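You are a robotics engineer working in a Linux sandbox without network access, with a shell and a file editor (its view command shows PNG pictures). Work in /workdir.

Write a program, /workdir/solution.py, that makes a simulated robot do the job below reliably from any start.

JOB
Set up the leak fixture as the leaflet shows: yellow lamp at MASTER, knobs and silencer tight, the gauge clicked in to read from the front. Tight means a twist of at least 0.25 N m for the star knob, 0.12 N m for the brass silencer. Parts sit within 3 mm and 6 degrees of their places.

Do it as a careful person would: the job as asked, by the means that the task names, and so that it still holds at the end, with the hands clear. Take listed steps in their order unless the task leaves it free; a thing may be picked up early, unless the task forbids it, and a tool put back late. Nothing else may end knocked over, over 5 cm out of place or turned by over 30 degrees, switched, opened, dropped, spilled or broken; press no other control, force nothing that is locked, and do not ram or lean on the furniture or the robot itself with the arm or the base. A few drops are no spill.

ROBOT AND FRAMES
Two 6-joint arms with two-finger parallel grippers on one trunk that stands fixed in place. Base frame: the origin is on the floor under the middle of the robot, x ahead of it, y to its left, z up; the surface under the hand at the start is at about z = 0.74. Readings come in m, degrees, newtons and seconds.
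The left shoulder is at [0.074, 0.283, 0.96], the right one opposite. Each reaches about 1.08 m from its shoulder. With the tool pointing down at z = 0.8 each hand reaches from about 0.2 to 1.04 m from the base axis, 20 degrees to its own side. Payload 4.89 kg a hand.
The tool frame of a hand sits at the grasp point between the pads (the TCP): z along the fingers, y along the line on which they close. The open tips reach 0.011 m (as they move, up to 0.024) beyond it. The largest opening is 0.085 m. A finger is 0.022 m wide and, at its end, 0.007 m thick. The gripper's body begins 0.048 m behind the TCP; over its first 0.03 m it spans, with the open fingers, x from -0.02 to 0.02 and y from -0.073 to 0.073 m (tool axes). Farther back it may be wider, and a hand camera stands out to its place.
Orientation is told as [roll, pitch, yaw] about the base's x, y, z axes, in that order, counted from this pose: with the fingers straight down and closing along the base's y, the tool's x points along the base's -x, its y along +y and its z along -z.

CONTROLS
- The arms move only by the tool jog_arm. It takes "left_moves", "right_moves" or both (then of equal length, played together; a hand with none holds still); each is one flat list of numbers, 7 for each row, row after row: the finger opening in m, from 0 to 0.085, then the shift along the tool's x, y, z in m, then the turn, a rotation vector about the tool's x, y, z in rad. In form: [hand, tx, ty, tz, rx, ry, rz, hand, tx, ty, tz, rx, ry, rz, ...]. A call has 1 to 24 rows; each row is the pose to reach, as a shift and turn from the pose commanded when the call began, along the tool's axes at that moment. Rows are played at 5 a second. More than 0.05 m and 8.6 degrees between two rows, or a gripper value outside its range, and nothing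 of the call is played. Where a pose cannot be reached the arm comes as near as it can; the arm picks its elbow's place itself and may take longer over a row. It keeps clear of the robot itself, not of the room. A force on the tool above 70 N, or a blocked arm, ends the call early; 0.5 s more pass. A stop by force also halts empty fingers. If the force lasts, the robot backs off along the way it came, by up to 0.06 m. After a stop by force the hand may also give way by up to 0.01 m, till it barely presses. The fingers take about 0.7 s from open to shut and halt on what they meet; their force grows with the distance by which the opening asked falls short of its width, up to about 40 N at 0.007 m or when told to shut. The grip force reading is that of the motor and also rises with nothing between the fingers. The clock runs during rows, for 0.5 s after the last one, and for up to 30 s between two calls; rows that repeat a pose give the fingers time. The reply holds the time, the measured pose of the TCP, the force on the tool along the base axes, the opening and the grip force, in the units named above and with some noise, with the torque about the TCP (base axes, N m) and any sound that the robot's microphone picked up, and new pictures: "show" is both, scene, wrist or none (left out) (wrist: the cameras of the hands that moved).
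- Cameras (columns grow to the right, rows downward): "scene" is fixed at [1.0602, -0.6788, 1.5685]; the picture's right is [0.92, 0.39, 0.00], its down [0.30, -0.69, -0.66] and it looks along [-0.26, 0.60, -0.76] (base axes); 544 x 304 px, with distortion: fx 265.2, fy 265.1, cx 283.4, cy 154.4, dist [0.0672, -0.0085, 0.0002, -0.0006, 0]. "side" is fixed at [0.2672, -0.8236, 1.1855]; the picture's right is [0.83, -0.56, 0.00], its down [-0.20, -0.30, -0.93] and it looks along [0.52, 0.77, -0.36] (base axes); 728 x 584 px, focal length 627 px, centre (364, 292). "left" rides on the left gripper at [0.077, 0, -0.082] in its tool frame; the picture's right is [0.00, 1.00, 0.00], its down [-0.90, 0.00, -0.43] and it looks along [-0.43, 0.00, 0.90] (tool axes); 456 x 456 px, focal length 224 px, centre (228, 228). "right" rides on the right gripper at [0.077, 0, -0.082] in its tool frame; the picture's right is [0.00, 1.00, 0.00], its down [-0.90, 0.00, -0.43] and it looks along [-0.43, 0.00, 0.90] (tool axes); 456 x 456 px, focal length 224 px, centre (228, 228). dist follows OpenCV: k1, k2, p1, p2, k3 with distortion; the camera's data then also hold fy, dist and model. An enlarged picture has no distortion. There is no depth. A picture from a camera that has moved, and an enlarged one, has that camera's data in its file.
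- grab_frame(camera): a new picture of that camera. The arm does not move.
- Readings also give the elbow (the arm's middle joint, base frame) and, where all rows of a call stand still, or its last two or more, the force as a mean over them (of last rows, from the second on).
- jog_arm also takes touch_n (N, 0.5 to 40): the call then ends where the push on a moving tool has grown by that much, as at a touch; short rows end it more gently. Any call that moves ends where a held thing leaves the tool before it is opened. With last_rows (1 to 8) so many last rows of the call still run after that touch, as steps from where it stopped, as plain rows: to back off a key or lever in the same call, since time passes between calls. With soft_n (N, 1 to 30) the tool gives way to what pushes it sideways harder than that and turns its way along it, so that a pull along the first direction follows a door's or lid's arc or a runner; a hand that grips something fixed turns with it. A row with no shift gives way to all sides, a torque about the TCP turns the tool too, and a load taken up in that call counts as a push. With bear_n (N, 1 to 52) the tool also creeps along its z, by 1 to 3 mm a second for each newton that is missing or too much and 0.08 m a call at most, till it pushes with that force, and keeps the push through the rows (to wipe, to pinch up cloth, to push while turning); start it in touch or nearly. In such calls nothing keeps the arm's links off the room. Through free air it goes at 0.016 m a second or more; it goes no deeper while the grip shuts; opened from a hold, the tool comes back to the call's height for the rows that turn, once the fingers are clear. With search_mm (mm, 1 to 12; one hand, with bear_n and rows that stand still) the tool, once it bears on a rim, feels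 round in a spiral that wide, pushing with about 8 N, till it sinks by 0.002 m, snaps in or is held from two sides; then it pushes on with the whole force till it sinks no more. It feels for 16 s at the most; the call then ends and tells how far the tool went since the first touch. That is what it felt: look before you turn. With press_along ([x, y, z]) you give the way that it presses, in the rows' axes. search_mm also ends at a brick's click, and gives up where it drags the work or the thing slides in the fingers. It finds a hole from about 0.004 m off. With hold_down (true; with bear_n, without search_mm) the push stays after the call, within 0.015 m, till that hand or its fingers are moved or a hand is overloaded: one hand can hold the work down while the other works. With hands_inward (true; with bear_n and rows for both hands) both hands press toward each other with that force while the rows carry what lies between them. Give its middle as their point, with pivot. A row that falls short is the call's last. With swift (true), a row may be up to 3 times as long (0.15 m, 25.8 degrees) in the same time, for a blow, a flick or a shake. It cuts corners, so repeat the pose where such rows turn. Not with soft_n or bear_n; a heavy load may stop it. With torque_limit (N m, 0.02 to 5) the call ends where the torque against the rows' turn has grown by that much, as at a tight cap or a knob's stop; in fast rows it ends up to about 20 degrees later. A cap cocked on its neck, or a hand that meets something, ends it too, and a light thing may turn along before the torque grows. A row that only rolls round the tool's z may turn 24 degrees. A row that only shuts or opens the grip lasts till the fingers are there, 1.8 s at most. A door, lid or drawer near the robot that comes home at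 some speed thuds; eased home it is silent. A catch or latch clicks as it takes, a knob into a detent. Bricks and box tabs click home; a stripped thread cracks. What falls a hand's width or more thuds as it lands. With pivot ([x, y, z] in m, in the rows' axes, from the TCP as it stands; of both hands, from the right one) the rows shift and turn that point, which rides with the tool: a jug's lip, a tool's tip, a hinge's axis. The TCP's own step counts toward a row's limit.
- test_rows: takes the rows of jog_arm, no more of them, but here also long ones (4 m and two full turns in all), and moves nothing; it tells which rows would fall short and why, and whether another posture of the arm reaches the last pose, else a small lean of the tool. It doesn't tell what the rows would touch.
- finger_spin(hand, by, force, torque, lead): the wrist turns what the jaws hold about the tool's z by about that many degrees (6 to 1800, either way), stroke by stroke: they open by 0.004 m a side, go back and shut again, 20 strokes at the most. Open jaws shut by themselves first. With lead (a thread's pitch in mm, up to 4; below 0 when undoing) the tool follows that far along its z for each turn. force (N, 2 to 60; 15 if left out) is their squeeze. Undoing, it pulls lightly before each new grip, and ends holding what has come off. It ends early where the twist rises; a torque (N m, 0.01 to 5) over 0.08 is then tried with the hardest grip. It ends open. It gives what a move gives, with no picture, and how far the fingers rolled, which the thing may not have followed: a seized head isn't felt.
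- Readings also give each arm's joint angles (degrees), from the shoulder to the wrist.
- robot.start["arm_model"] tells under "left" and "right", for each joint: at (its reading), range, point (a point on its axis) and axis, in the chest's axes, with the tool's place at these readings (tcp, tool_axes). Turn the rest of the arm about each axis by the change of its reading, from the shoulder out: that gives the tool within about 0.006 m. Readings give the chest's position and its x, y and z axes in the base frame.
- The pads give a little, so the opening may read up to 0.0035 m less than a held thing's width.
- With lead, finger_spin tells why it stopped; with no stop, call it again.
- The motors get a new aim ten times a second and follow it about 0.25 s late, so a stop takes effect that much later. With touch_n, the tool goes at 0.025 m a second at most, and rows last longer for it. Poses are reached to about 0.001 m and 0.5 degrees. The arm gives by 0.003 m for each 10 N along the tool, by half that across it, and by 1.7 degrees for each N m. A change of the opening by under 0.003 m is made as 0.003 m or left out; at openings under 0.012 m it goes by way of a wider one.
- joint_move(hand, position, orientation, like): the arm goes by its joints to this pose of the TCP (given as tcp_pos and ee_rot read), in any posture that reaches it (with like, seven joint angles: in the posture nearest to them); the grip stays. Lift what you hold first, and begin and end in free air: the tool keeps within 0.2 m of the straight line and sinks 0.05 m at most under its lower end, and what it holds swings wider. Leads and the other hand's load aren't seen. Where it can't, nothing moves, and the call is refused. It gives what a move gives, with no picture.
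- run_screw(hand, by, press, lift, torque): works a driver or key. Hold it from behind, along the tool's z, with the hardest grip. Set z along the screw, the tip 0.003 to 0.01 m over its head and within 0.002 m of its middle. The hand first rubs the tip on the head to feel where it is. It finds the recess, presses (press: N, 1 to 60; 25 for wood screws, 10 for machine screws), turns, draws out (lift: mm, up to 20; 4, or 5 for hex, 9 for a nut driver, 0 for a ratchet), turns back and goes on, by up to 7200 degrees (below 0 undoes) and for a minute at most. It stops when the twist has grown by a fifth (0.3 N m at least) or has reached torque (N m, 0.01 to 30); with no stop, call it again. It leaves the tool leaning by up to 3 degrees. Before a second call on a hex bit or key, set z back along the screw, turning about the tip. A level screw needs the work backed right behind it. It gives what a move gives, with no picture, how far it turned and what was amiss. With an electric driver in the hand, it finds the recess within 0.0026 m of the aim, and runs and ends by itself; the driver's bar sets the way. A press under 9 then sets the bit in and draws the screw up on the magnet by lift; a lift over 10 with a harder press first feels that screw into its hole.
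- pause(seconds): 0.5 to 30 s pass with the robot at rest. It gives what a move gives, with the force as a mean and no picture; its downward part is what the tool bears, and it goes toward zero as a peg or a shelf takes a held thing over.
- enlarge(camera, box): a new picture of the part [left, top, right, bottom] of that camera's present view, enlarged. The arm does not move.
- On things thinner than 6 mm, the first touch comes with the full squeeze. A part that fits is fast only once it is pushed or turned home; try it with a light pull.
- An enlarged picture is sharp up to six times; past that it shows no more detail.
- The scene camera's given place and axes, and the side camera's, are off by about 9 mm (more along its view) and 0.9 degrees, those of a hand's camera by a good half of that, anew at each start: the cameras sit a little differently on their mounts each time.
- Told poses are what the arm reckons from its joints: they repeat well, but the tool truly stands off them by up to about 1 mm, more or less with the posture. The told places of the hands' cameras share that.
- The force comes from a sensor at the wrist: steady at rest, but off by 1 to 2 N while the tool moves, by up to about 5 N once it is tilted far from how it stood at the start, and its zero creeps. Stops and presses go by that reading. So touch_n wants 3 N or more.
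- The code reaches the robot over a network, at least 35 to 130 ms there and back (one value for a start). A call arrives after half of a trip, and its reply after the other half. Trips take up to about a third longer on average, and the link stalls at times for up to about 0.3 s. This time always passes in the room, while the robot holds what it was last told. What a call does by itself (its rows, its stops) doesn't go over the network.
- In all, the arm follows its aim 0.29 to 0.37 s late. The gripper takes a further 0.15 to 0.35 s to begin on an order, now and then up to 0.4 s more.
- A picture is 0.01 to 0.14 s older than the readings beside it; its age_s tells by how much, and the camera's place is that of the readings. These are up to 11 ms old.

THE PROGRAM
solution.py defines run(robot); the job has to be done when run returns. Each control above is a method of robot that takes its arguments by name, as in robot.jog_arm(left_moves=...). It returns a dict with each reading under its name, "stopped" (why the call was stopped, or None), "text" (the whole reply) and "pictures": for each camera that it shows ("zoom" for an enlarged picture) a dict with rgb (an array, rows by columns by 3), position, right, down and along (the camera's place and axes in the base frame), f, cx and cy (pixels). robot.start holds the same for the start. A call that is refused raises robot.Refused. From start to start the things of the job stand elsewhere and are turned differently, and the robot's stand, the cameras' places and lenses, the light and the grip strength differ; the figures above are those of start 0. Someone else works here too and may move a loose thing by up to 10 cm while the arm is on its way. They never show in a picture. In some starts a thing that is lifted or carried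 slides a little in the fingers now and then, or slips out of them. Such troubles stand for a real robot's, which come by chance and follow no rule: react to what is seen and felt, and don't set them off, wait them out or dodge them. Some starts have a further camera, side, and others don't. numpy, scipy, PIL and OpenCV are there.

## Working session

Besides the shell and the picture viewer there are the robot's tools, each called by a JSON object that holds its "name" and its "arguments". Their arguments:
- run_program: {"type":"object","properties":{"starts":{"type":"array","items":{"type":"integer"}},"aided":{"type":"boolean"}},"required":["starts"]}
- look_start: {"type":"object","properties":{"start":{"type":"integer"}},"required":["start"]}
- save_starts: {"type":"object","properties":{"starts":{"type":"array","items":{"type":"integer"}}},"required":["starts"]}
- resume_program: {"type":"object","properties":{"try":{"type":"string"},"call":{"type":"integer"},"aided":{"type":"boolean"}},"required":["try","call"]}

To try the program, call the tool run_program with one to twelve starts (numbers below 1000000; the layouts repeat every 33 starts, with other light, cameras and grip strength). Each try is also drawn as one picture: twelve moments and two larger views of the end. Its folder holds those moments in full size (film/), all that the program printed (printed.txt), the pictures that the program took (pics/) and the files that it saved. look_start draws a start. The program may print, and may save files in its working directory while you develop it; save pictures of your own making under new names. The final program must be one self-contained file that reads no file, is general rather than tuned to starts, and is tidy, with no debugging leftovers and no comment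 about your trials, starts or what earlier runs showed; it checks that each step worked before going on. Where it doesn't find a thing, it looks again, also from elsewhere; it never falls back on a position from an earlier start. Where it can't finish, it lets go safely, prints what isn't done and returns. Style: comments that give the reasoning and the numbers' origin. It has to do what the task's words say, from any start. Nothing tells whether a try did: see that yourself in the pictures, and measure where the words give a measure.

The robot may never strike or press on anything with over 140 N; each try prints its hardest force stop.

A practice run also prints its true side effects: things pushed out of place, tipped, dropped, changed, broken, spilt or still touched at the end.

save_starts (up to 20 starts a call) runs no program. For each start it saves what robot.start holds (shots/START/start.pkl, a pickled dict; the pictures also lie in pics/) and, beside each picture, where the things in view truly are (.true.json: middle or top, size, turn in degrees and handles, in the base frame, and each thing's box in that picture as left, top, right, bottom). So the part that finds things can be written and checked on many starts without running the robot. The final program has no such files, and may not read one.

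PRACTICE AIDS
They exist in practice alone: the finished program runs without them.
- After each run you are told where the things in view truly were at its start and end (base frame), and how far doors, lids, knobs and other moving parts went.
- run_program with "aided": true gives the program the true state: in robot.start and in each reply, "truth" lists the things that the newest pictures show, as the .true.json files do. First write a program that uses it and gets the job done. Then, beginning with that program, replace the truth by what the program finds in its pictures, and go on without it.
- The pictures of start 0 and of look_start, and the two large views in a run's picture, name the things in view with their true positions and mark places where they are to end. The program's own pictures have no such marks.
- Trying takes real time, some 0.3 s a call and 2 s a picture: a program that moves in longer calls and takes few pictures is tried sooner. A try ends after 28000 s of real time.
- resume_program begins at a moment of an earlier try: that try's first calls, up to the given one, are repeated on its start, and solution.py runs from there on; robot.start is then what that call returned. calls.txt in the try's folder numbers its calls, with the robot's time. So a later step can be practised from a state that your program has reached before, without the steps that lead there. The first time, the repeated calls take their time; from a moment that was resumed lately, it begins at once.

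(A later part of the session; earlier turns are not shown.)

{"name": "run_program", "arguments": {"starts": [33,35,36,37,49,67], "aided": true}}

```text
start 33: the program ran to its end; ended at 1236 s after 641 calls; force stops 0; side effects: none; picture: runs/044_start33/film.png
truly, at the start (base frame, m): nylon nest middle [0.688, 0.088, 0.755], turned -48.0 degrees; seal ring middle [0.62, -0.272, 0.754], turned -68.0 degrees; master marker lamp middle [0.791, -0.125, 0.753], turned 44.0 degrees; test bell middle [0.682, 0.253, 0.758], turned 165.0 degrees; nylon nest middle [0.809, 0.134, 0.755], turned 166.0 degrees; seal ring middle [0.653, -0.356, 0.754], turned -68.0 degrees; marker lamp middle [0.779, -0.019, 0.753], turned -91.0 degrees; test bell middle [0.94, 0.416, 0.758], turned 127.0 degrees; clamp bar middle [0.609, -0.088, 0.747], turned -157.0 degrees; star knob middle [0.926, -0.342, 0.752], turned -75.0 degrees; star knob middle [0.962, -0.419, 0.752], turned -119.0 degrees; pressure gauge middle [0.809, 0.294, 0.767], turned -39.0 degrees; brass silencer middle [0.91, 0.184, 0.751], turned 162.0 degrees; fittings holder middle [0.8, 0.268, 0.75], turned -109.0 degrees; seal rest middle [0.637, -0.314, 0.746], turned -68.0 degrees
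truly, at the end (base frame, m): nylon nest middle [0.89, -0.095, 0.77], turned -37.0 degrees; seal ring middle [0.89, -0.004, 0.776], turned -34.0 degrees; master marker lamp middle [0.89, -0.005, 0.787], turned 57.0 degrees; test bell middle [0.89, -0.095, 0.797], turned 147.0 degrees; nylon nest middle [0.89, -0.005, 0.77], turned 120.0 degrees; seal ring middle [0.89, -0.095, 0.776], turned -33.0 degrees; marker lamp middle [0.89, -0.095, 0.787], turned -66.0 degrees; test bell middle [0.89, -0.005, 0.797], turned 85.0 degrees; clamp bar middle [0.89, -0.05, 0.822], turned -90.0 degrees; star knob middle [0.89, 0.062, 0.841], turned 111.0 degrees; star knob middle [0.89, -0.162, 0.841], turned 50.0 degrees; pressure gauge middle [0.89, 0.125, 0.791], turned -90.0 degrees; brass silencer middle [0.89, -0.225, 0.787], turned -54.0 degrees; seal rest middle [0.637, -0.314, 0.746], turned -68.0 degrees; fittings holder middle [0.8, 0.268, 0.75], turned -109.0 degrees
] yaw -85.0 tilt 4
[1047.2] above its depth -4.05 
[1047.2] above its depth -4.05 
[1053.3] pull False 10.30 
silencer: the thread did not take
   [1067.5] right p=[644.1 -13.2 766.4] w=21.3 gf=42.7 F=[1.1 0.4 2.5] M=[-0.33  0.28  0.06] stop=stopped in row 4 (right hand): the force on the tool changed by as much as was asked; the  heard=None
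[1080.7] inspect silencer [0.6602 0.0001 0.7352] [ 0.6566 -0.0017  0.74  ] 35.71 0.00 0.85 | truth-believed [-4.1 -2.   4.8] yaw -145.0 tilt 0
[1080.7] leg 7.01 right 23.71 0.00 False 
[1084.2] hover silencer [0.3 0.1 0. ] -0.03 1.00 0.83 | truth-believed [-0.6 -0.3  0. ] yaw -145.0 tilt 0
[1100.9] in hand silencer [-0.8 -0.2 -0.5] 1.01 0.97 0.94 | truth-believed [ 0.8 -1.2 -1.4] yaw -55.0 tilt 1
[1103.1] in hand silencer [-0.2  0.3 -0.6] 0.45 0.97 0.20 | truth-believed [ 0.7 -1.3 -0.4] yaw -54.0 tilt 1
   [1107.2] right p=[ 890.2 -224.2  804.5] w=21.3 gf=42.8 F=[-2.3  0.7 -1.5] M=[ 0.08  0.1  -0.01] stop=stopped in row 5 (right hand): the force on the tool changed by as much as was asked; the  heard=None
[1107.2] above its depth -0.55 
[1107.2] above its depth -0.55 
   [1111.5] right p=[ 890.4 -224.3  804.3] w=21.3 gf=42.1 F=[-0.5  0.4 -1.1] M=[0.   0.05 0.03] stop=stopped in row 5 (right hand): the force on the tool changed by as much as was asked; the  heard=None
[1111.5] pull True 0.00 
[1115.7] turning right 10.00 132 84 
[1126.3] stroke 976.80 84.09 0.04 None 
[1132.8] stroke 892.71 84.47 0.06 None 
[1140.1] stroke 808.14 84.12 0.05 None 
[1146.5] stroke 724.42 84.02 0.05 None 
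[1152.9] stroke 640.32 83.94 0.06 None 
[1159.3] stroke 556.48 84.07 0.05 None 
[1165.7] stroke 472.41 84.47 0.06 None 
[1173.1] stroke 387.84 84.12 0.06 None 
[1179.5] stroke 303.72 83.95 0.04 None 
[1185.9] stroke 219.65 84.42 0.04 None 
[1194.2] stroke 135.03 84.09 0.05 None 
[1202.5] stroke 50.94 84.09 0.10 None 
   [1209.2] right p=[ 890.7 -225.8  802.1] w=20.9 gf=43.5 F=[0.9 0.2 0.1] M=[ 0.01  0.14 -0.19] stop=stopped in row 4 (right hand): the torque grew by the amount asked; the commanded pose is  heard=None
[1209.2] stroke -33.15 11.69 -0.19 stopped in row 4 (right hand): the torque grew by the amount 
[1213.3] creep 14.09 0.13 
[1214.6] creep 16.99 0.18 
[1215.8] creep 19.99 0.23 
[1217.1] creep 22.69 0.28 
[1218.3] creep 25.50 0.45 
[1219.6] creep 28.70 0.37 
[1220.8] creep 31.72 0.35 
[1226.2] check silencer [-0.8  0.1 -0.8] [-0.6 -0.1  6.6] 0.83 0 0.86 | truth-believed [-0.1 -0.5 -1.5] yaw -54.0 tilt 0
The fixture is set up.

start 35: the program ran to its end; ended at 1140 s after 603 calls; force stops 0; side effects: none; picture: runs/044_start35/film.png
truly, at the start (base frame, m): nylon nest middle [0.579, 0.331, 0.755], turned 16.0 degrees; seal ring middle [0.66, -0.326, 0.754], turned -79.0 degrees; master marker lamp middle [0.738, -0.167, 0.753], turned 4.0 degrees; test bell middle [0.914, 0.375, 0.758], turned -98.0 degrees; nylon nest middle [0.568, 0.081, 0.755], turned 76.0 degrees; seal ring middle [0.676, -0.414, 0.754], turned -79.0 degrees; marker lamp middle [0.783, 0.053, 0.753], turned 166.0 degrees; test bell middle [0.731, -0.066, 0.758], turned 129.0 degrees; clamp bar middle [0.631, -0.234, 0.747], turned -6.0 degrees; star knob middle [0.75, -0.327, 0.752], turned -96.0 degrees; star knob middle [0.809, -0.37, 0.752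], turned -102.0 degrees; pressure gauge middle [0.806, 0.335, 0.767], turned -16.0 degrees; brass silencer middle [0.811, 0.271, 0.773], turned -86.0 degrees; seal rest middle [0.668, -0.37, 0.746], turned -79.0 degrees; fittings holder middle [0.808, 0.307, 0.75], turned -86.0 degrees
truly, at the end (base frame, m): nylon nest middle [0.89, -0.004, 0.77], turned -36.0 degrees; seal ring middle [0.889, -0.005, 0.776], turned -37.0 degrees; master marker lamp middle [0.89, -0.004, 0.787], turned 22.0 degrees; test bell middle [0.89, -0.004, 0.797], turned -140.0 degrees; nylon nest middle [0.89, -0.095, 0.77], turned 81.0 degrees; seal ring middle [0.89, -0.095, 0.776], turned -32.0 degrees; marker lamp middle [0.89, -0.094, 0.787], turned 178.0 degrees; test bell middle [0.891, -0.095, 0.797], turned 141.0 degrees; clamp bar middle [0.89, -0.049, 0.822], turned 90.0 degrees; star knob middle [0.89, 0.062, 0.841], turned 99.0 degrees; star knob middle [0.89, -0.162, 0.841], turned 56.0 degrees; pressure gauge middle [0.89, 0.125, 0.791], turned -89.0 degrees; brass silencer middle [0.89, -0.225, 0.787], turned -12.0 degrees; seal rest middle [0.668, -0.37, 0.746], turned -79.0 degrees; fittings holder middle [0.808, 0.307, 0.75], turned -86.0 degrees
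ruth-believed [-0.9  0.1  0.2] yaw -108.0 tilt 0
[957.2] in hand silencer [ 0.5  0.  -0. ] 0.25 0.99 0.40 | truth-believed [-0.1  0.4  0.6] yaw -108.0 tilt 1
   [962.2] left p=[6.610e+02 1.000e-01 7.711e+02] w=21.6 gf=43.7 F=[0.5 0.1 0.2] M=[-0.01 -0.01  0.01] stop=stopped in row 9 (left hand): the force on the tool changed by as much as was asked; the c heard=None
[979.0] inspect silencer [0.6603 0.0003 0.7396] [0.6606 0.0002 0.74  ] 12.23 0.00 0.84 | truth-believed [ 0.7 -0.2  0.4] yaw -108.0 tilt 0
[979.0] leg 6.64 right 24.23 0.00 False 
[982.6] hover silencer [-0.3 -0.1  0. ] -0.30 1.00 0.95 | truth-believed [ 0.4 -0.2  0. ] yaw -108.0 tilt 0
[999.9] in hand silencer [ 0.2  0.8 -2.5] 0.57 0.96 1.45 | truth-believed [0.1 0.7 0. ] yaw -12.0 tilt 0
[1002.1] in hand silencer [-0.   0.2 -0.5] 0.20 0.96 0.24 | truth-believed [-0.3 -0.9  2.5] yaw -12.0 tilt 1
   [1006.4] right p=[ 890.1 -225.5  804.2] w=21.2 gf=43.9 F=[-0.2  0.6  0.6] M=[-0.1   0.01 -0.04] stop=stopped in row 5 (right hand): the force on the tool changed by as much as was asked; the  heard=None
[1006.4] above its depth -0.24 
[1006.4] above its depth -0.24 
   [1010.7] right p=[ 889.7 -225.5  804. ] w=21.2 gf=43.8 F=[-0.7  1.  -0.7] M=[-0.16  0.05 -0.05] stop=stopped in row 5 (right hand): the force on the tool changed by as much as was asked; the  heard=None
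[1010.7] pull True 0.00 
[1014.8] turning right 10.00 132 84 
[1027.3] stroke 976.80 83.86 -0.03 None 
[1033.5] stroke 892.94 84.59 -0.02 None 
[1040.7] stroke 808.75 84.29 -0.04 None 
[1048.3] stroke 724.58 84.05 -0.05 None 
[1055.6] stroke 640.53 84.21 -0.02 None 
[1062.4] stroke 556.32 84.07 -0.02 None 
[1068.9] stroke 472.56 84.32 0.00 None 
[1076.7] stroke 388.24 84.02 -0.05 None 
[1083.9] stroke 304.22 84.29 -0.03 None 
[1091.0] stroke 219.73 84.29 -0.03 None 
[1099.8] stroke 135.84 84.04 -0.02 None 
[1107.6] stroke 51.80 83.77 0.06 None 
   [1113.7] right p=[ 890.8 -226.3  800.9] w=21.2 gf=43.8 F=[0.  1.  0.6] M=[-0.14  0.02 -0.19] stop=stopped in row 3 (right hand): the torque grew by the amount asked; the commanded pose is  heard=None
[1113.7] stroke -31.97 4.66 -0.19 stopped in row 3 (right hand): the torque grew by the amount 
[1117.7] creep 6.84 0.19 
[1118.9] creep 9.94 0.20 
[1120.2] creep 12.66 0.24 
[1121.4] creep 15.66 0.39 
[1122.7] creep 18.69 0.35 
[1124.0] creep 21.61 0.36 
[1129.3] check silencer [ 0.9 -1.1  1.6] [-0.2 -0.2 45.7] 0.72 0 0.88 | truth-believed [-0.1 -0.2  1.1] yaw -12.0 tilt 0
The fixture is set up.

start 36: the program ran to its end; ended at 1200 s after 597 calls; force stops 0; side effects: none; picture: runs/044_start36/film.png
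truly, at the start (base frame, m): nylon nest middle [0.638, 0.197, 0.755], turned 124.0 degrees; seal ring middle [0.684, -0.191, 0.754], turned -122.0 degrees; master marker lamp middle [0.794, -0.075, 0.753], turned 7.0 degrees; test bell middle [0.655, 0.335, 0.758], turned -129.0 degrees; nylon nest middle [0.81, 0.187, 0.755], turned -49.0 degrees; seal ring middle [0.636, -0.267, 0.754], turned -122.0 degrees; marker lamp middle [0.813, 0.063, 0.753], turned -55.0 degrees; test bell middle [0.794, 0.306, 0.758], turned 115.0 degrees; clamp bar middle [0.623, 0.011, 0.747], turned 159.0 degrees; star knob middle [0.795, -0.392, 0.752], turned -76.0 degrees; star knob middle [0.928, -0.38, 0.752], turned -104.0 degrees; pressure gauge middle [0.991, 0.43, 0.761], turned -48.0 degrees; brass silencer middle [0.95, 0.275, 0.773], turned -118.0 degrees; seal rest middle [0.66, -0.229, 0.746], turned -122.0 degrees
truly, at the end (base frame, m): nylon nest middle [0.94, 0.045, 0.77], turned 65.0 degrees; seal ring middle [0.941, 0.046, 0.776], turned -118.0 degrees; master marker lamp middle [0.941, 0.045, 0.787], turned -17.0 degrees; test bell middle [0.94, 0.046, 0.797], turned -177.0 degrees; nylon nest middle [0.94, -0.045, 0.77], turned -19.0 degrees; seal ring middle [0.941, -0.044, 0.776], turned -127.0 degrees; marker lamp middle [0.94, -0.045, 0.787], turned -31.0 degrees; test bell middle [0.94, -0.044, 0.797], turned 97.0 degrees; clamp bar middle [0.94, 0.001, 0.822], turned 90.0 degrees; star knob middle [0.94, -0.112, 0.841], turned 106.0 degrees; star knob middle [0.94, 0.112, 0.841], turned 88.0 degrees; pressure gauge middle [0.94, 0.175, 0.791], turned -89.0 degrees; brass silencer middle [0.94, -0.175, 0.787], turned 118.0 degrees; seal rest middle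 [0.66, -0.229, 0.746], turned -122.0 degrees
7] left p=[ 6.602e+02 -3.000e-01  7.713e+02] w=21.8 gf=27.3 F=[1.  0.1 0.3] M=[-0.03  0.13  0.01] stop=stopped in row 8 (left hand): the force on the tool changed by as much as was asked; the c heard=None
[1009.1] inspect silencer [ 0.6602 -0.0002  0.7399] [0.6608 0.0003 0.74  ] -17.32 0.00 1.00 | truth-believed [-0.2  0.3  0.1] yaw -138.0 tilt 0
[1009.1] leg 9.45 right 24.68 10.00 False 
[1013.1] hover silencer [-0.1 -0.1  0. ] -0.16 1.00 1.00 | truth-believed [-0.8 -0.3  0. ] yaw -138.0 tilt 0
[1027.7] in hand silencer [ 0.7  0.4 -2.5] 0.78 1.00 1.98 | truth-believed [-0.5  0.4 -2.8] yaw 118.0 tilt 0
[1030.1] in hand silencer [ 0.1 -0.5 -0.8] 0.58 1.00 0.13 | truth-believed [-1.1 -0.1 -0.2] yaw 117.0 tilt 1
   [1034.5] right p=[ 940.1 -176.2  807.9] w=20.8 gf=26.6 F=[0.9 0.  0.6] M=[-0.03  0.01  0.  ] stop=stopped in row 5 (right hand): the force on the tool changed by as much as was asked; the  heard=None
[1034.5] above its depth 0.57 
[1034.5] above its depth 0.57 
   [1038.9] right p=[ 938.9 -175.6  807.8] w=20.8 gf=26.9 F=[-0.3 -1.5 -0.7] M=[ 0.03  0.09 -0.03] stop=stopped in row 5 (right hand): the force on the tool changed by as much as was asked; the  heard=None
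[1038.9] pull True 0.00 
[1043.4] turning right 40.00 276 72 
[1056.5] stroke 976.80 71.83 0.07 None 
[1064.2] stroke 904.97 71.96 0.03 None 
[1071.7] stroke 832.92 71.75 -0.01 None 
[1079.1] stroke 761.09 71.65 0.02 None 
[1086.8] stroke 689.33 71.82 0.04 None 
[1094.2] stroke 617.51 71.82 0.02 None 
[1102.1] stroke 545.59 72.15 0.01 None 
[1109.7] stroke 473.40 71.83 0.08 None 
[1117.0] stroke 401.58 71.46 0.01 None 
[1124.4] stroke 329.52 71.69 0.01 None 
[1131.5] stroke 257.83 71.32 0.07 None 
[1139.1] stroke 185.91 71.96 -0.00 None 
[1147.6] stroke 113.85 71.90 -0.02 None 
[1156.2] stroke 41.95 71.83 0.18 None 
   [1162.0] right p=[ 941.1 -185.6  800.5] w=21.8 gf=26.8 F=[ 0.5 -0.1  0.3] M=[ 0.08  0.06 -0.18] stop=stopped in row 2 (right hand): the torque grew by the amount asked; the commanded pose is  heard=None
[1162.0] stroke -29.98 1.24 -0.17 stopped in row 2 (right hand): the torque grew by the amount 
[1166.5] creep 3.20 0.23 
[1167.9] creep 6.13 0.31 
[1169.2] creep 8.90 0.28 
[1170.6] creep 12.26 0.18 
[1172.0] creep 15.30 0.15 
[1174.2] creep 18.40 0.04 
[1175.6] creep 21.23 0.14 
[1176.9] creep 24.00 0.26 
[1178.3] creep 27.03 0.31 
[1189.1] check silencer [-0.2 -0.6 -0.7] [-0.7  1.9 53.5] 0.80 0 0.89 | truth-believed [-0.7 -0.1 -0.3] yaw 118.0 tilt 0
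The fixture is set up.

start 37: the program ran to its end; ended at 1074 s after 544 calls; force stops 0; side effects: none; picture: runs/044_start37/film.png
truly, at the start (base frame, m): nylon nest middle [0.834, 0.345, 0.755], turned 92.0 degrees; seal ring middle [0.708, -0.182, 0.754], turned -79.0 degrees; master marker lamp middle [0.784, 0.003, 0.753], turned -75.0 degrees; test bell middle [0.692, 0.287, 0.758], turned -170.0 degrees; nylon nest middle [0.773, 0.18, 0.755], turned 177.0 degrees; seal ring middle [0.726, -0.27, 0.754], turned -79.0 degrees; marker lamp middle [0.757, 0.073, 0.753], turned -76.0 degrees; test bell middle [0.841, 0.581, 0.758], turned -58.0 degrees; clamp bar middle [0.601, 0.052, 0.747], turned 31.0 degrees; star knob middle [0.859, -0.244, 0.752], turned -102.0 degrees; star knob middle [0.782, -0.349, 0.752], turned -88.0 degrees; pressure gauge middle [0.8, 0.425, 0.761], turned -1.0 degrees; brass silencer middle [0.935, 0.357, 0.773], turned -91.0 degrees; seal rest middle [0.717, -0.226, 0.746], turned -79.0 degrees
truly, at the end (base frame, m): nylon nest middle [0.89, 0.096, 0.77], turned 57.0 degrees; seal ring middle [0.889, 0.095, 0.776], turned -59.0 degrees; master marker lamp middle [0.89, 0.096, 0.787], turned -93.0 degrees; test bell middle [0.89, 0.006, 0.797], turned 166.0 degrees; nylon nest middle [0.89, 0.005, 0.77], turned 147.0 degrees; seal ring middle [0.89, 0.006, 0.776], turned -62.0 degrees; marker lamp middle [0.89, 0.006, 0.787], turned -87.0 degrees; test bell middle [0.89, 0.096, 0.797], turned -112.0 degrees; clamp bar middle [0.89, 0.051, 0.822], turned -90.0 degrees; star knob middle [0.89, 0.162, 0.841], turned 38.0 degrees; star knob middle [0.89, -0.062, 0.841], turned 82.0 degrees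; pressure gauge middle [0.89, 0.225, 0.791], turned -90.0 degrees; brass silencer middle [0.89, -0.125, 0.787], turned -17.0 degrees; seal rest middle [0.717, -0.226, 0.746], turned -79.0 degrees; fittings holder middle [0.936, 0.393, 0.75], turned -91.0 degrees
  0.7  0.1] 0.64 0.98 0.90 | truth-believed [-1.   0.4  0.3] yaw -120.0 tilt 0
[882.2] in hand silencer [ 0.  -0.1 -0.3] 0.37 0.96 0.23 | truth-believed [-1.  -0.4 -0.4] yaw -120.0 tilt 1
   [887.4] left p=[660.2  -1.  771.4] w=21.3 gf=39.4 F=[ 0.2  0.3 -0.8] M=[-0.07  0.02  0.02] stop=stopped in row 9 (left hand): the force on the tool changed by as much as was asked; the c heard=None
[904.9] inspect silencer [ 0.6602 -0.0005  0.74  ] [ 0.6599 -0.0008  0.74  ] -0.17 0.00 1.00 | truth-believed [-1.1 -0.6 -0. ] yaw -120.0 tilt 0
[904.9] leg 6.61 right 23.83 0.00 False 
[908.9] hover silencer [-0.4 -0.1  0. ] 0.10 1.00 1.00 | truth-believed [-0.9 -0.2  0. ] yaw -120.0 tilt 0
[924.5] in hand silencer [-0.1 -0.3 -1.2] 0.96 0.95 1.33 | truth-believed [ 1.1 -1.  -0.8] yaw -23.0 tilt 1
[926.9] in hand silencer [-0.3  0.3 -0.2] 0.74 0.95 0.25 | truth-believed [ 1.  -0.9  1.1] yaw -23.0 tilt 2
   [931.6] right p=[ 890.3 -125.   804.1] w=20.7 gf=39.6 F=[ 0.1 -1.   0.7] M=[0.07 0.09 0.03] stop=stopped in row 6 (right hand): the force on the tool changed by as much as was asked; the  heard=None
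[931.6] above its depth -0.65 
[931.6] above its depth -0.65 
   [936.2] right p=[ 889.6 -125.1  803.7] w=20.7 gf=39.8 F=[-0.2 -0.1  0. ] M=[0.06 0.07 0.03] stop=stopped in row 6 (right hand): the force on the tool changed by as much as was asked; the  heard=None
[936.2] pull True 0.00 
[940.7] turning right 10.00 312 84 
[954.7] stroke 976.80 84.35 0.09 None 
[962.0] stroke 892.25 84.20 0.07 None 
[969.2] stroke 807.85 83.88 0.07 None 
[976.6] stroke 723.64 84.22 0.07 None 
[983.5] stroke 639.43 84.08 0.06 None 
[991.9] stroke 555.14 83.90 0.10 None 
[999.3] stroke 471.14 84.22 0.07 None 
[1006.2] stroke 386.82 84.00 0.05 None 
[1013.5] stroke 302.60 83.98 0.10 None 
[1020.8] stroke 218.42 84.02 0.08 None 
[1029.6] stroke 134.29 83.98 0.10 None 
[1038.5] stroke 50.20 83.95 0.13 None 
   [1045.1] right p=[ 891.4 -126.3  801.8] w=21.3 gf=39.7 F=[0.  0.1 0.6] M=[ 0.05  0.1  -0.11] stop=stopped in row 3 (right hand): the torque grew by the amount asked; the commanded pose is  heard=None
[1045.1] stroke -33.80 6.04 -0.11 stopped in row 3 (right hand): the torque grew by the amount 
[1050.1] creep 8.14 0.20 
[1051.4] creep 11.34 0.20 
[1052.8] creep 14.24 0.20 
[1054.2] creep 17.04 0.40 
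[1055.6] creep 20.04 0.35 
[1057.0] creep 23.15 0.35 
[1062.7] check silencer [-0.1  1.1  1.6] [-0.3 -0.2 44.8] 0.72 0 0.57 | truth-believed [-0.5  0.3 -0.5] yaw -17.0 tilt 0
The fixture is set up.

start 49: the program ran to its end; ended at 1067 s after 551 calls; force stops 0; side effects: none; picture: runs/044_start49/film.png
truly, at the start (base frame, m): nylon nest middle [0.789, 0.228, 0.755], turned 103.0 degrees; seal ring middle [0.75, -0.234, 0.754], turned -91.0 degrees; master marker lamp middle [0.783, 0.019, 0.753], turned -147.0 degrees; test bell middle [0.772, 0.367, 0.758], turned -104.0 degrees; nylon nest middle [0.675, 0.216, 0.755], turned -172.0 degrees; seal ring middle [0.748, -0.324, 0.754], turned -91.0 degrees; marker lamp middle [0.784, 0.106, 0.753], turned 16.0 degrees; test bell middle [0.654, 0.395, 0.758], turned -37.0 degrees; clamp bar middle [0.672, 0.037, 0.747], turned -116.0 degrees; star knob middle [0.834, -0.319, 0.752], turned -63.0 degrees; star knob middle [0.833, -0.216, 0.752], turned -87.0 degrees; pressure gauge middle [0.982, 0.43, 0.767], turned -38.0 degrees; brass silencer middle [0.962, 0.369, 0.773], turned -108.0 degrees; seal rest middle [0.749, -0.279, 0.746], turned -91.0 degrees; fittings holder middle [0.974, 0.403, 0.75], turned -108.0 degrees
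truly, at the end (base frame, m): nylon nest middle [0.89, 0.095, 0.77], turned 66.0 degrees; seal ring middle [0.891, 0.095, 0.776], turned -64.0 degrees; master marker lamp middle [0.891, 0.096, 0.787], turned -165.0 degrees; test bell middle [0.891, 0.005, 0.797], turned -134.0 degrees; nylon nest middle [0.89, 0.005, 0.77], turned 157.0 degrees; seal ring middle [0.89, 0.005, 0.776], turned -100.0 degrees; marker lamp middle [0.89, 0.006, 0.787], turned -1.0 degrees; test bell middle [0.891, 0.096, 0.797], turned -73.0 degrees; clamp bar middle [0.891, 0.05, 0.822], turned 90.0 degrees; star knob middle [0.89, -0.062, 0.841], turned 110.0 degrees; star knob middle [0.89, 0.162, 0.841], turned 95.0 degrees; pressure gauge middle [0.89, 0.225, 0.791], turned -90.0 degrees; brass silencer middle [0.89, -0.125, 0.787], turned -42.0 degrees; seal rest middle [0.749, -0.279, 0.746], turned -91.0 degrees
] -0.13 1.00 0.94 | truth-believed [-0.9  0.   0. ] yaw -108.0 tilt 0
[882.3] in hand silencer [-0.2  0.6  0. ] 0.91 0.95 0.82 | truth-believed [-0.6  0.4 -0.3] yaw -137.0 tilt 0
   [887.5] left p=[6.601e+02 3.000e-01 7.716e+02] w=21.1 gf=31.9 F=[ 0.7 -0.4  0.7] M=[0.1 0.1 0. ] stop=stopped in row 9 (left hand): the force on the tool changed by as much as was asked; the c heard=None
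[904.9] inspect silencer [0.6603 0.0004 0.7402] [0.6596 0.0015 0.74  ] -17.11 0.00 1.00 | truth-believed [-0.2  0.7 -0.2] yaw -138.0 tilt 0
[904.9] leg 6.61 right 24.89 0.00 False 
[908.4] hover silencer [ 0.  -0.1  0. ] -0.01 1.00 0.94 | truth-believed [ 0.4 -0.5  0. ] yaw -138.0 tilt 0
[923.4] in hand silencer [-1.2 -0.4 -1.2] 1.00 0.96 1.50 | truth-believed [-0.7 -0.6 -0.7] yaw -44.0 tilt 0
[925.7] in hand silencer [-0.4  0.5 -0.2] 0.16 0.96 0.52 | truth-believed [1.4 0.3 0.5] yaw -44.0 tilt 1
   [930.1] right p=[ 890.5 -125.1  804.1] w=20.8 gf=31.8 F=[-3.5 -3.3  0.5] M=[ 0.09 -0.07  0.01] stop=stopped in row 5 (right hand): the force on the tool changed by as much as was asked; the  heard=None
[930.1] above its depth -0.55 
[930.1] above its depth -0.55 
   [934.5] right p=[ 889.7 -125.1  803.9] w=20.8 gf=31.5 F=[-5.   0.8 -1.5] M=[ 0.08 -0.11  0.01] stop=stopped in row 6 (right hand): the force on the tool changed by as much as was asked; the  heard=None
[934.5] pull True 0.00 
[938.9] turning right 10.00 312 84 
[952.9] stroke 976.80 84.14 0.03 None 
[959.9] stroke 892.56 84.20 0.02 None 
[966.7] stroke 808.36 84.22 0.03 None 
[973.7] stroke 724.04 84.12 -0.01 None 
[980.7] stroke 639.92 83.87 0.01 None 
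[987.5] stroke 555.95 83.95 0.03 None 
[994.5] stroke 472.00 83.99 0.02 None 
[1001.9] stroke 388.01 84.05 0.03 None 
[1008.9] stroke 303.86 84.35 0.02 None 
[1016.1] stroke 219.41 84.24 0.02 None 
[1024.5] stroke 135.57 84.14 0.02 None 
[1032.7] stroke 51.43 83.75 0.12 None 
   [1039.0] right p=[ 891.1 -125.8  802. ] w=21.1 gf=31.9 F=[ 0.2  0.4 -1.3] M=[ 0.06 -0.04 -0.14] stop=stopped in row 3 (right hand): the torque grew by the amount asked; the commanded pose is  heard=None
[1039.0] stroke -32.32 5.95 -0.14 stopped in row 3 (right hand): the torque grew by the amount 
[1043.6] creep 7.95 0.21 
[1045.0] creep 10.75 0.20 
[1046.3] creep 13.67 0.39 
[1047.7] creep 16.87 0.33 
[1049.0] creep 19.87 0.31 
[1050.4] creep 22.99 0.26 
[1056.2] check silencer [ 0.2 -0.2 -1.7] [ 0.9  0.3 18.2] 0.83 0 0.52 | truth-believed [-0.1 -0.2 -0.4] yaw -42.0 tilt 0
The fixture is set up.

start 67: the program ran to its end; ended at 1009 s after 555 calls; force stops 0; side effects: none; picture: runs/044_start67/film.png
truly, at the start (base frame, m): nylon nest middle [0.713, 0.324, 0.755], turned 47.0 degrees; seal ring middle [0.62, -0.376, 0.754], turned -69.0 degrees; master marker lamp middle [0.77, -0.121, 0.753], turned -179.0 degrees; test bell middle [0.771, 0.061, 0.758], turned 67.0 degrees; nylon nest middle [0.668, 0.004, 0.755], turned -176.0 degrees; seal ring middle [0.652, -0.46, 0.754], turned -69.0 degrees; marker lamp middle [0.781, -0.028, 0.753], turned -102.0 degrees; test bell middle [0.683, -0.084, 0.758], turned 77.0 degrees; clamp bar middle [0.662, -0.244, 0.747], turned 156.0 degrees; star knob middle [0.831, -0.453, 0.752], turned -101.0 degrees; star knob middle [0.93, -0.37, 0.752], turned -96.0 degrees; pressure gauge middle [0.865, 0.237, 0.767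], turned -22.0 degrees; brass silencer middle [0.863, 0.173, 0.773], turned -92.0 degrees; seal rest middle [0.636, -0.418, 0.746], turned -69.0 degrees
truly, at the end (base frame, m): nylon nest middle [0.89, -0.055, 0.77], turned -19.0 degrees; seal ring middle [0.89, -0.054, 0.776], turned -39.0 degrees; master marker lamp middle [0.89, -0.055, 0.787], turned -154.0 degrees; test bell middle [0.89, -0.055, 0.797], turned 67.0 degrees; nylon nest middle [0.89, -0.145, 0.77], turned -171.0 degrees; seal ring middle [0.89, -0.146, 0.776], turned -44.0 degrees; marker lamp middle [0.89, -0.146, 0.787], turned -85.0 degrees; test bell middle [0.889, -0.145, 0.797], turned 89.0 degrees; clamp bar middle [0.89, -0.1, 0.822], turned -90.0 degrees; star knob middle [0.89, -0.212, 0.841], turned 66.0 degrees; star knob middle [0.89, 0.012, 0.841], turned 75.0 degrees; pressure gauge middle [0.89, 0.075, 0.791], turned -90.0 degrees; brass silencer middle [0.89, -0.275, 0.787], turned -21.0 degrees; seal rest middle [0.636, -0.418, 0.746], turned -69.0 degrees
-0.05 -0.01] stop=stopped in row 7 (left hand): the force on the tool changed by as much as was asked; the c heard=None
[841.2] above its depth 8.64 
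[843.7] above its depth 0.74 
[843.7] above its depth 0.74 
   [845.5] left p=[890.7  74.3 813.4] w=42.0 gf=41.2 F=[-0.25  0.43 16.21] M=[-0.08  0.08  0.  ] stop= heard=snap
[852.3] check gauge [ 0.7 -0.1 -0.7] [-0.3 -0.1  0. ] 0.99 0 0.73 | truth-believed [-1.2  0.7 -1.6] yaw -90.0 tilt 0
[852.3] ===== silencer -175 
STATE 12 call 470
[866.9] inspect silencer [0.864 0.172 0.754] [0.8639 0.1733 0.754 ] 28.06 0.00 1.00 | truth-believed [-1.  1.  0.] yaw -92.0 tilt 0
[866.9] leg 10.59 right 28.06 30.00 False 
[870.6] hover silencer [0.2 0.2 0. ] 0.00 0.81 0.93 | truth-believed [-0.9 -0.3  0. ] yaw -92.0 tilt 0
[888.2] in hand silencer [-0.7  0.2  1.3] 0.62 0.93 1.66 | truth-believed [-0.1 -0.5  0.6] yaw -24.0 tilt 0
[890.4] in hand silencer [-0.4 -0.1  0.1] 1.09 0.92 0.41 | truth-believed [-0.1 -1.3 -1. ] yaw -24.0 tilt 1
   [894.5] right p=[ 890.9 -281.5  805.5] w=21.6 gf=40.5 F=[0.2 0.8 1. ] M=[-0.09  0.01  0.05] stop=stopped in row 5 (right hand): the force on the tool changed by as much as was asked; the  heard=None
[894.5] above its depth 0.36 
[894.5] above its depth 0.36 
   [898.8] right p=[ 885.2 -278.8  805.3] w=21.6 gf=40.9 F=[1.4 3.9 0.4] M=[-0.16  0.03 -0.01] stop=stopped in row 5 (right hand): the force on the tool changed by as much as was asked; the  heard=None
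[898.8] pull True -0.10 
[903.0] turning right 20.00 132 96 
[916.5] stroke 976.80 96.23 0.02 None 
[922.8] stroke 880.51 96.16 0.01 None 
[929.3] stroke 784.58 96.24 -0.01 None 
[935.9] stroke 688.42 96.20 0.01 None 
[942.2] stroke 592.22 96.27 0.00 None 
[948.8] stroke 495.89 96.30 -0.01 None 
[955.1] stroke 399.83 96.06 0.01 None 
[962.2] stroke 303.66 96.23 0.03 None 
[969.0] stroke 207.33 96.07 -0.01 None 
[977.1] stroke 111.27 96.30 0.03 None 
   [984.6] right p=[ 889.2 -277.8  802.4] w=20.8 gf=18.0 F=[-0.4  1.7  1.1] M=[-0.2   0.08 -0.13] stop=stopped in row 10 (right hand): the torque grew by the amount asked; the commanded pose is heard=None
[984.6] stroke 14.97 68.59 -0.13 stopped in row 10 (right hand): the torque grew by the amoun 
[988.5] creep 70.96 0.20 
[989.8] creep 73.86 0.19 
[991.0] creep 77.26 0.16 
[992.4] creep 79.56 0.35 
[993.6] creep 82.59 0.37 
[994.8] creep 85.73 0.33 
[1000.3] check silencer [-0.5 -0.1  0.3] [-0.2  0.2 37.4] 0.78 0 0.36 | truth-believed [-0.1  0.1 -1.1] yaw -21.0 tilt 0
The fixture is set up.
```

```bash
cd /workdir; dev/odd runs/044_start* | grep -v "creep\|plate \|turning\|leg .* True" | cut -c1-190; echo; sed -n '/===== silencer/,/thread did not take/p' runs/044_start33/printed.txt | cut -c1-190; sed -n '/===== silencer/,/thread did not take/p' runs/040_start14/printed.txt | cut -c1-190 | tail -9
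```

```text
#### runs/044_start33
[105.5] in hand nest [ 0.8  0.4 -2.4] 0.93 1.00 2.42 | truth-believed [-0.7  0.4 -2.3] yaw 120.0 tilt 0
[299.2] holds 0.00 37.00 35.00
black lamp: the fingers did not close on it
[304.6] moved black lamp [ 0.7799 -0.0182  0.74  ] [ 0.808 -0.006  0.74 ] 0.04 1.20
[448.3] in hand bar [-1.2 -0.6 -1.4] 1.50 0.56 5.34 | truth-believed [-0.  -0.9  0. ] yaw -91.0 tilt 0
   [460.7] right p=[889.8 -50.9 842.6] w=28.1 gf=43.1 F=[-1.31  0.45  3.35] M=[-0.08  0.15  0.01] stop=stopped in row 4 (right hand): it sank and bears again, or is held from two sides; the 
[836.5] in hand gauge [ 1.   0.8 -0.6] 0.48 0.74 1.57 | truth-believed [-0.6  0.7 -0.7] yaw -90.0 tilt 1
[857.4] inspect silencer [0.912 0.18  0.754] [0.9175 0.1864 0.754 ] 37.19 0.00 0.31 | truth-believed [ -2.   4. -22.] yaw 162.0 tilt 90
[862.6] hunt silencer [0.912 0.18  0.765] [0.908 0.184 0.765] 0
[871.4] examine silencer [0.9 0.2 0.8] 161.38 90.42 0.88 [array([0.908, 0.18 , 0.765]), array([0.91 , 0.188, 0.765])] | truth-believed [-1.1 -0.4  0.9] yaw 162.0 tilt 90
[884.8] hover silencer [-1.1 -0.1  0. ] -0.47 0.99 0.90 | truth-believed [-1.1 -0.4  0.9] yaw 162.0 tilt 90
   [894.0] left p=[913.1 192.5 786.7] w=27.0 gf=0.1 F=[ 0.3 -0.9  0.7] M=[ 0.12  0.06 -0.02] stop=stopped in row 7 (left hand): the held thing left the tool; the commanded pose is now the  h
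[894.0] holds 27.00 38.00 0.10
silencer: it slipped out of the fingers
[896.7] holds 0.00 38.00 32.50
[906.5] inspect silencer [0.9102 0.1845 0.74  ] [0.9093 0.1848 0.74  ] 0.23 0.00 0.28 | truth-believed [-6.2 -1.5 -9. ] yaw -142.0 tilt 103
[911.5] hunt silencer [0.9102 0.1845 0.765 ] [0.902 0.184 0.765] 0
[920.2] examine silencer [0.9 0.2 0.8] 170.68 103.40 0.81 [array([0.898, 0.178, 0.765]), array([0.904, 0.186, 0.765])] | truth-believed [-0.9  0.  -0.4] yaw -142.0 tilt 103
[953.7] hunt silencer [0.8415 0.184  0.765 ] [0.834 0.18  0.765] 0
[962.5] examine silencer [0.8 0.2 0.8] 173.70 101.58 0.84 [array([0.832, 0.176, 0.765]), array([0.834, 0.182, 0.765])] | truth-believed [-0.5 -0.6 -0.8] yaw -126.0 tilt 103
[990.0] hunt silencer [0.8059 0.1713 0.765 ] [0.808 0.172 0.765] 0
[999.0] examine silencer [0.8 0.2 0.8] -164.19 102.91 0.83 [array([0.806, 0.168, 0.765]), array([0.808, 0.176, 0.765])] | truth-believed [-0.7  0.  -0.7] yaw -118.0 tilt 103
[1019.7] hover silencer [1.7 1.6 0. ] -0.02 1.00 0.97 | truth-believed [-0.7  0.  -0.7] yaw -118.0 tilt 103
[1040.2] in hand silencer [ 0.   1.4 -1.8] 1.92 0.71 1.54 | truth-believed [-0.9 -2.4  2.8] yaw -84.0 tilt 3
[1042.4] in hand silencer [ 0.   0.3 -1.1] 0.38 0.75 0.13 | truth-believed [-0.9 -2.6  4.8] yaw -85.0 tilt 4
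[1053.3] pull False 10.30
silencer: the thread did not take
The fixture is set up.
#### runs/044_start35
[96.7] in hand nest [-0.8  0.4 -6.2] 1.32 0.99 5.96 | truth-believed [ 0.3  0.4 -6.6] yaw -37.0 tilt 0
   [472.2] right p=[ 627.7 -235.3  789. ] w=0.0 gf=32.9 F=[ 0.1  0.5 -0.7] M=[-0.06  0.   -0.02] stop=stopped in row 7 (right hand): the held thing left the tool; the commanded pose is now t
[472.2] holds 0.00 28.00 32.90
bar: it slipped out of the fingers
[476.5] holds 0.00 28.00 32.60
[503.3] in hand bar [-0.   0.4  0.3] 1.19 0.56 3.19 | truth-believed [ 0.5  1.4 -0.3] yaw 89.0 tilt 0
[884.9] in hand gauge [-1.2 -0.  -1.3] 0.37 0.74 1.76 | truth-believed [-0.   0.6 -1.3] yaw -86.0 tilt 0
   [901.6] left p=[889.7 124.1 815.9] w=41.3 gf=42.1 F=[-2.29 -0.9   6.7 ] M=[-0.07 -0.04 -0.01] stop=stopped in row 4 (left hand): it sank and bears again, or is held from two sides; the co
The fixture is set up.
#### runs/044_start36
[467.7] in hand bar [ 0.9  1.1 -0.7] 0.67 0.75 1.96 | truth-believed [-0.3  1.1 -0.5] yaw 90.0 tilt 0
[945.9] in hand gauge [ 0.7 -0.5 -4.5] 0.80 0.79 3.43 | truth-believed [ 0.   0.5 -4. ] yaw -88.0 tilt 0
[1027.7] in hand silencer [ 0.7  0.4 -2.5] 0.78 1.00 1.98 | truth-believed [-0.5  0.4 -2.8] yaw 118.0 tilt 0
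The fixture is set up.
#### runs/044_start37
[423.2] check bar [ 1.6 -0.6  0.2] [0.3 0.3 0.1] 0.84 0 2.21 | truth-believed [-0.7  0.3 -0.3] yaw -90.0 tilt 0
[439.4] hover knob [0. 0. 0.] 0.00 1.00 0.00 | truth-believed [-53.2  63.2   0. ] yaw -109.0 tilt 0
knob: it is not where it was seen
[445.0] moved knob [ 0.8592 -0.2442  0.74  ] [ 0.806 -0.184  0.74 ] 0.00 1.03
The fixture is set up.
#### runs/044_start49
[332.0] hover bell [0.3 0.3 0. ] 0.00 1.00 0.00 | truth-believed [ 16.4 -59.    0. ] yaw -37.0 tilt 0
bell: it is not where it was seen
[337.6] moved bell [0.6546 0.396  0.74  ] [0.674 0.338 0.74 ] 0.03 1.04
[372.0] check bell [ 0.4  0.8 -0.1] [ 2.   2.6 -0. ] 0.78 0 2.20 | truth-believed [ 0.4  0.5 -0.1] yaw -73.0 tilt 0
The fixture is set up.
#### runs/044_start67
[136.8] in hand nest [-0.6 -0.3 -2.9] 1.45 0.98 2.95 | truth-believed [-0.5 -0.3 -2.9] yaw -172.0 tilt 0
[246.8] hover yellow lamp [0. 0. 0.] 0.00 1.00 0.00 | truth-believed [-62.3 -58.8   0. ] yaw -178.0 tilt 0
yellow lamp: it is not where it was seen
[251.9] moved yellow lamp [ 0.7703 -0.1212  0.74  ] [ 0.706 -0.182  0.74 ] 0.00 1.16
[378.8] check bell [-0.5 -0.6 -1.5] [-1.8  2.7  0. ] 0.80 0 2.18 | truth-believed [-1.2  0.1 -1.1] yaw 89.0 tilt 0
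   [396.8] right p=[ 717.2 -181.9  844.8] w=0.0 gf=32.0 F=[-0.1  0.2  0.6] M=[-0.02 -0.04 -0.01] stop=stopped in row 6 (right hand): the held thing left the tool; the commanded pose is now t
bar: stopped in row 6 (right hand): the held thing left the tool; the commanded pose is now the measured one
[401.1] holds 0.00 28.00 32.20
[408.0] moved bar [ 0.7166 -0.1817  0.74  ] [ 0.686 -0.218  0.74 ] 0.27 1.04
[441.1] check bar [-1.9  0.2 -0.2] [-0.4 -0.8 -0.2] 0.69 0 2.45 | truth-believed [-0.3  0.1 -1.1] yaw -90.0 tilt 0
[834.4] in hand gauge [ 1.3 -0.5  0.7] 1.08 0.72 1.83 | truth-believed [-1.2  0.8 -0.5] yaw -90.0 tilt 1
[888.2] in hand silencer [-0.7  0.2  1.3] 0.62 0.93 1.66 | truth-believed [-0.1 -0.5  0.6] yaw -24.0 tilt 0
The fixture is set up.

[854.5] ===== silencer -175 
STATE 12 call 453
[857.4] inspect silencer [0.912 0.18  0.754] [0.9175 0.1864 0.754 ] 37.19 0.00 0.31 | truth-believed [ -2.   4. -22.] yaw 162.0 tilt 90
[862.6] hunt silencer [0.912 0.18  0.765] [0.908 0.184 0.765] 0 
[871.4] examine silencer [0.9 0.2 0.8] 161.38 90.42 0.88 [array([0.908, 0.18 , 0.765]), array([0.91 , 0.188, 0.765])] | truth-believed [-1.1 -0.4  0.9] yaw 162.0 tilt 90
[871.4] leg 29.24 left 71.38 6.18 True 
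[884.8] hover silencer [-1.1 -0.1  0. ] -0.47 0.99 0.90 | truth-believed [-1.1 -0.4  0.9] yaw 162.0 tilt 90
   [894.0] left p=[913.1 192.5 786.7] w=27.0 gf=0.1 F=[ 0.3 -0.9  0.7] M=[ 0.12  0.06 -0.02] stop=stopped in row 7 (left hand): the held thing left the tool; the commanded pose is now the  h
[894.0] holds 27.00 38.00 0.10 
silencer: it slipped out of the fingers
[896.7] holds 0.00 38.00 32.50 
[906.5] inspect silencer [0.9102 0.1845 0.74  ] [0.9093 0.1848 0.74  ] 0.23 0.00 0.28 | truth-believed [-6.2 -1.5 -9. ] yaw -142.0 tilt 103
[911.5] hunt silencer [0.9102 0.1845 0.765 ] [0.902 0.184 0.765] 0 
[920.2] examine silencer [0.9 0.2 0.8] 170.68 103.40 0.81 [array([0.898, 0.178, 0.765]), array([0.904, 0.186, 0.765])] | truth-believed [-0.9  0.  -0.4] yaw -142.0 tilt 103
[945.7] pushed [-91.   0.   0.] [-90.7   1.4] 
[953.7] hunt silencer [0.8415 0.184  0.765 ] [0.834 0.18  0.765] 0 
[962.5] examine silencer [0.8 0.2 0.8] 173.70 101.58 0.84 [array([0.832, 0.176, 0.765]), array([0.834, 0.182, 0.765])] | truth-believed [-0.5 -0.6 -0.8] yaw -126.0 tilt 103
[982.2] pushed [-39.6 -10.6   0. ] [-39.5 -10.4] 
[990.0] hunt silencer [0.8059 0.1713 0.765 ] [0.808 0.172 0.765] 0 
[999.0] examine silencer [0.8 0.2 0.8] -164.19 102.91 0.83 [array([0.806, 0.168, 0.765]), array([0.808, 0.176, 0.765])] | truth-believed [-0.7  0.  -0.7] yaw -118.0 tilt 103
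[999.0] leg 19.69 right 14.39 51.02 False 
[1019.7] hover silencer [1.7 1.6 0. ] -0.02 1.00 0.97 | truth-believed [-0.7  0.  -0.7] yaw -118.0 tilt 103
[1038.1] in hand silencer [ 0.5  1.  -2.6] 2.17 0.74 1.07 | truth-believed [ 0.7 -0.8  0.7] yaw -84.0 tilt 1
[1040.2] in hand silencer [ 0.   1.4 -1.8] 1.92 0.71 1.54 | truth-believed [-0.9 -2.4  2.8] yaw -84.0 tilt 3
[1042.4] in hand silencer [ 0.   0.3 -1.1] 0.38 0.75 0.13 | truth-believed [-0.9 -2.6  4.8] yaw -85.0 tilt 4
[1047.2] above its depth -4.05 
[1047.2] above its depth -4.05 
[1053.3] pull False 10.30 
silencer: the thread did not take
[955.4] leg 6.96 right 24.28 0.00 False 
[959.3] hover silencer [0.2 0.1 0. ] -0.01 1.00 0.86 | truth-believed [ 0.1 -0.3  0. ] yaw -84.0 tilt 0
[974.3] in hand silencer [-1.6  1.2 -1. ] 1.50 0.96 1.45 | truth-believed [0.2 0.1 0. ] yaw 6.0 tilt 1
[976.6] in hand silencer [-0.2  0.2 -0.4] 0.21 0.95 0.33 | truth-believed [ 1.7 -0.8  0.5] yaw 6.0 tilt 1
   [981.0] right p=[ 890.1 -175.6  803.9] w=20.9 gf=39.8 F=[ 0.   0.6 -5.1] M=[-0.03 -0.04  0.01] stop=stopped in row 5 (right hand): the force on the tool changed by as much as was asked; t
[981.0] above its depth -0.74 
[981.0] above its depth -0.74 
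[987.2] pull False 11.90 
silencer: the thread did not take
```

```bash
cd /workdir; for r in runs/040_start{8,12,14} runs/044_start*; do echo $r; awk '/=====/{if(s)print "  ",s; s=""; if($3=="knob"||$3=="silencer") s=$3":"} /creep/{s=s" "$4} END{print "  ",s}' $r/printed.txt; done
```

```text
runs/040_start8
   knob: 0.08 0.24 0.33 0.23 0.25 0.35 0.44 0.73 0.56 0.48 0.32 0.36
   knob: 0.15 0.24 0.28 0.18 0.22 0.17 0.36 0.28 0.44 0.47 0.70 0.87 0.67
   silencer: 0.15 0.15 0.19 0.22 0.07 0.19 0.28 0.29 0.28
runs/040_start12
   knob: 0.12 0.22 0.16 0.15 0.13 0.19 0.27 0.44 0.52 0.54 0.69 0.64 0.64
   knob: 0.32 0.46 0.35 0.38 0.43 0.48 0.45
   silencer: 0.19 0.22 0.20 0.27 0.30 0.24
runs/040_start14
   knob: 0.21 -0.08 0.29 0.37 0.34 0.51 0.42 0.45 0.67
   knob: 0.28 0.20 0.40 0.32 0.20 0.29 0.74 0.77 0.51 0.58 0.74
   silencer: 0.14 0.19 0.21 0.10 0.30 0.38 0.40 0.41
runs/044_start33
   knob: 0.34 0.29 0.27 0.46 0.51 0.47 0.38 0.51
   knob: 0.18 0.10 -0.10 -0.11 0.08 0.23 0.43 0.11 0.35 0.45 0.39 0.50 0.87
   silencer: 0.13 0.18 0.23 0.28 0.45 0.37 0.35
runs/044_start35
   knob: 0.09 0.24 0.22 0.45 0.31 0.37 0.60 0.78 0.46 0.52
   knob: 0.14 0.02 0.27 0.15 0.28 0.43 0.32 0.64 0.66 0.63 0.58 0.62
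   silencer: 0.19 0.20 0.24 0.39 0.35 0.36
runs/044_start36
   knob: 0.18 0.24 0.27 0.32 0.30 0.60 0.50 0.53 0.62 0.40 0.54
   knob: 0.09 0.31 0.14 0.25 0.40 0.34 0.47 0.59 0.53 0.33
   silencer: 0.23 0.31 0.28 0.18 0.15 0.04 0.14 0.26 0.31
runs/044_start37
   knob: 0.12 0.17 0.24 0.19 0.28 0.04 0.45 0.19 0.57 0.40 0.40 0.66 0.67
   knob: 0.00 0.12 0.25 0.25 0.51 0.40 0.24 0.66 0.38 0.52 0.55
   silencer: 0.20 0.20 0.20 0.40 0.35 0.35
runs/044_start49
   knob: 0.03 0.06 0.27 0.21 0.46 0.53 0.26 0.27 0.30 0.34 0.50 0.69 0.71
   knob: 0.17 0.24 0.16 0.42 0.25 0.45 0.35 0.43 0.28 0.36 0.29 0.36
   silencer: 0.21 0.20 0.39 0.33 0.31 0.26
runs/044_start67
   knob: 0.01 0.08 0.09 0.10 0.08 0.13 0.16 0.18 0.22 0.27 0.19 0.16 0.28 0.45 0.31 0.39 0.25 0.40 0.60 0.87 0.49
   knob: 0.30 0.33 0.11 0.37 0.21 0.44 0.20 0.28 0.31 0.66 0.59 0.62 0.35
   silencer: 0.20 0.19 0.16 0.35 0.37 0.33
```

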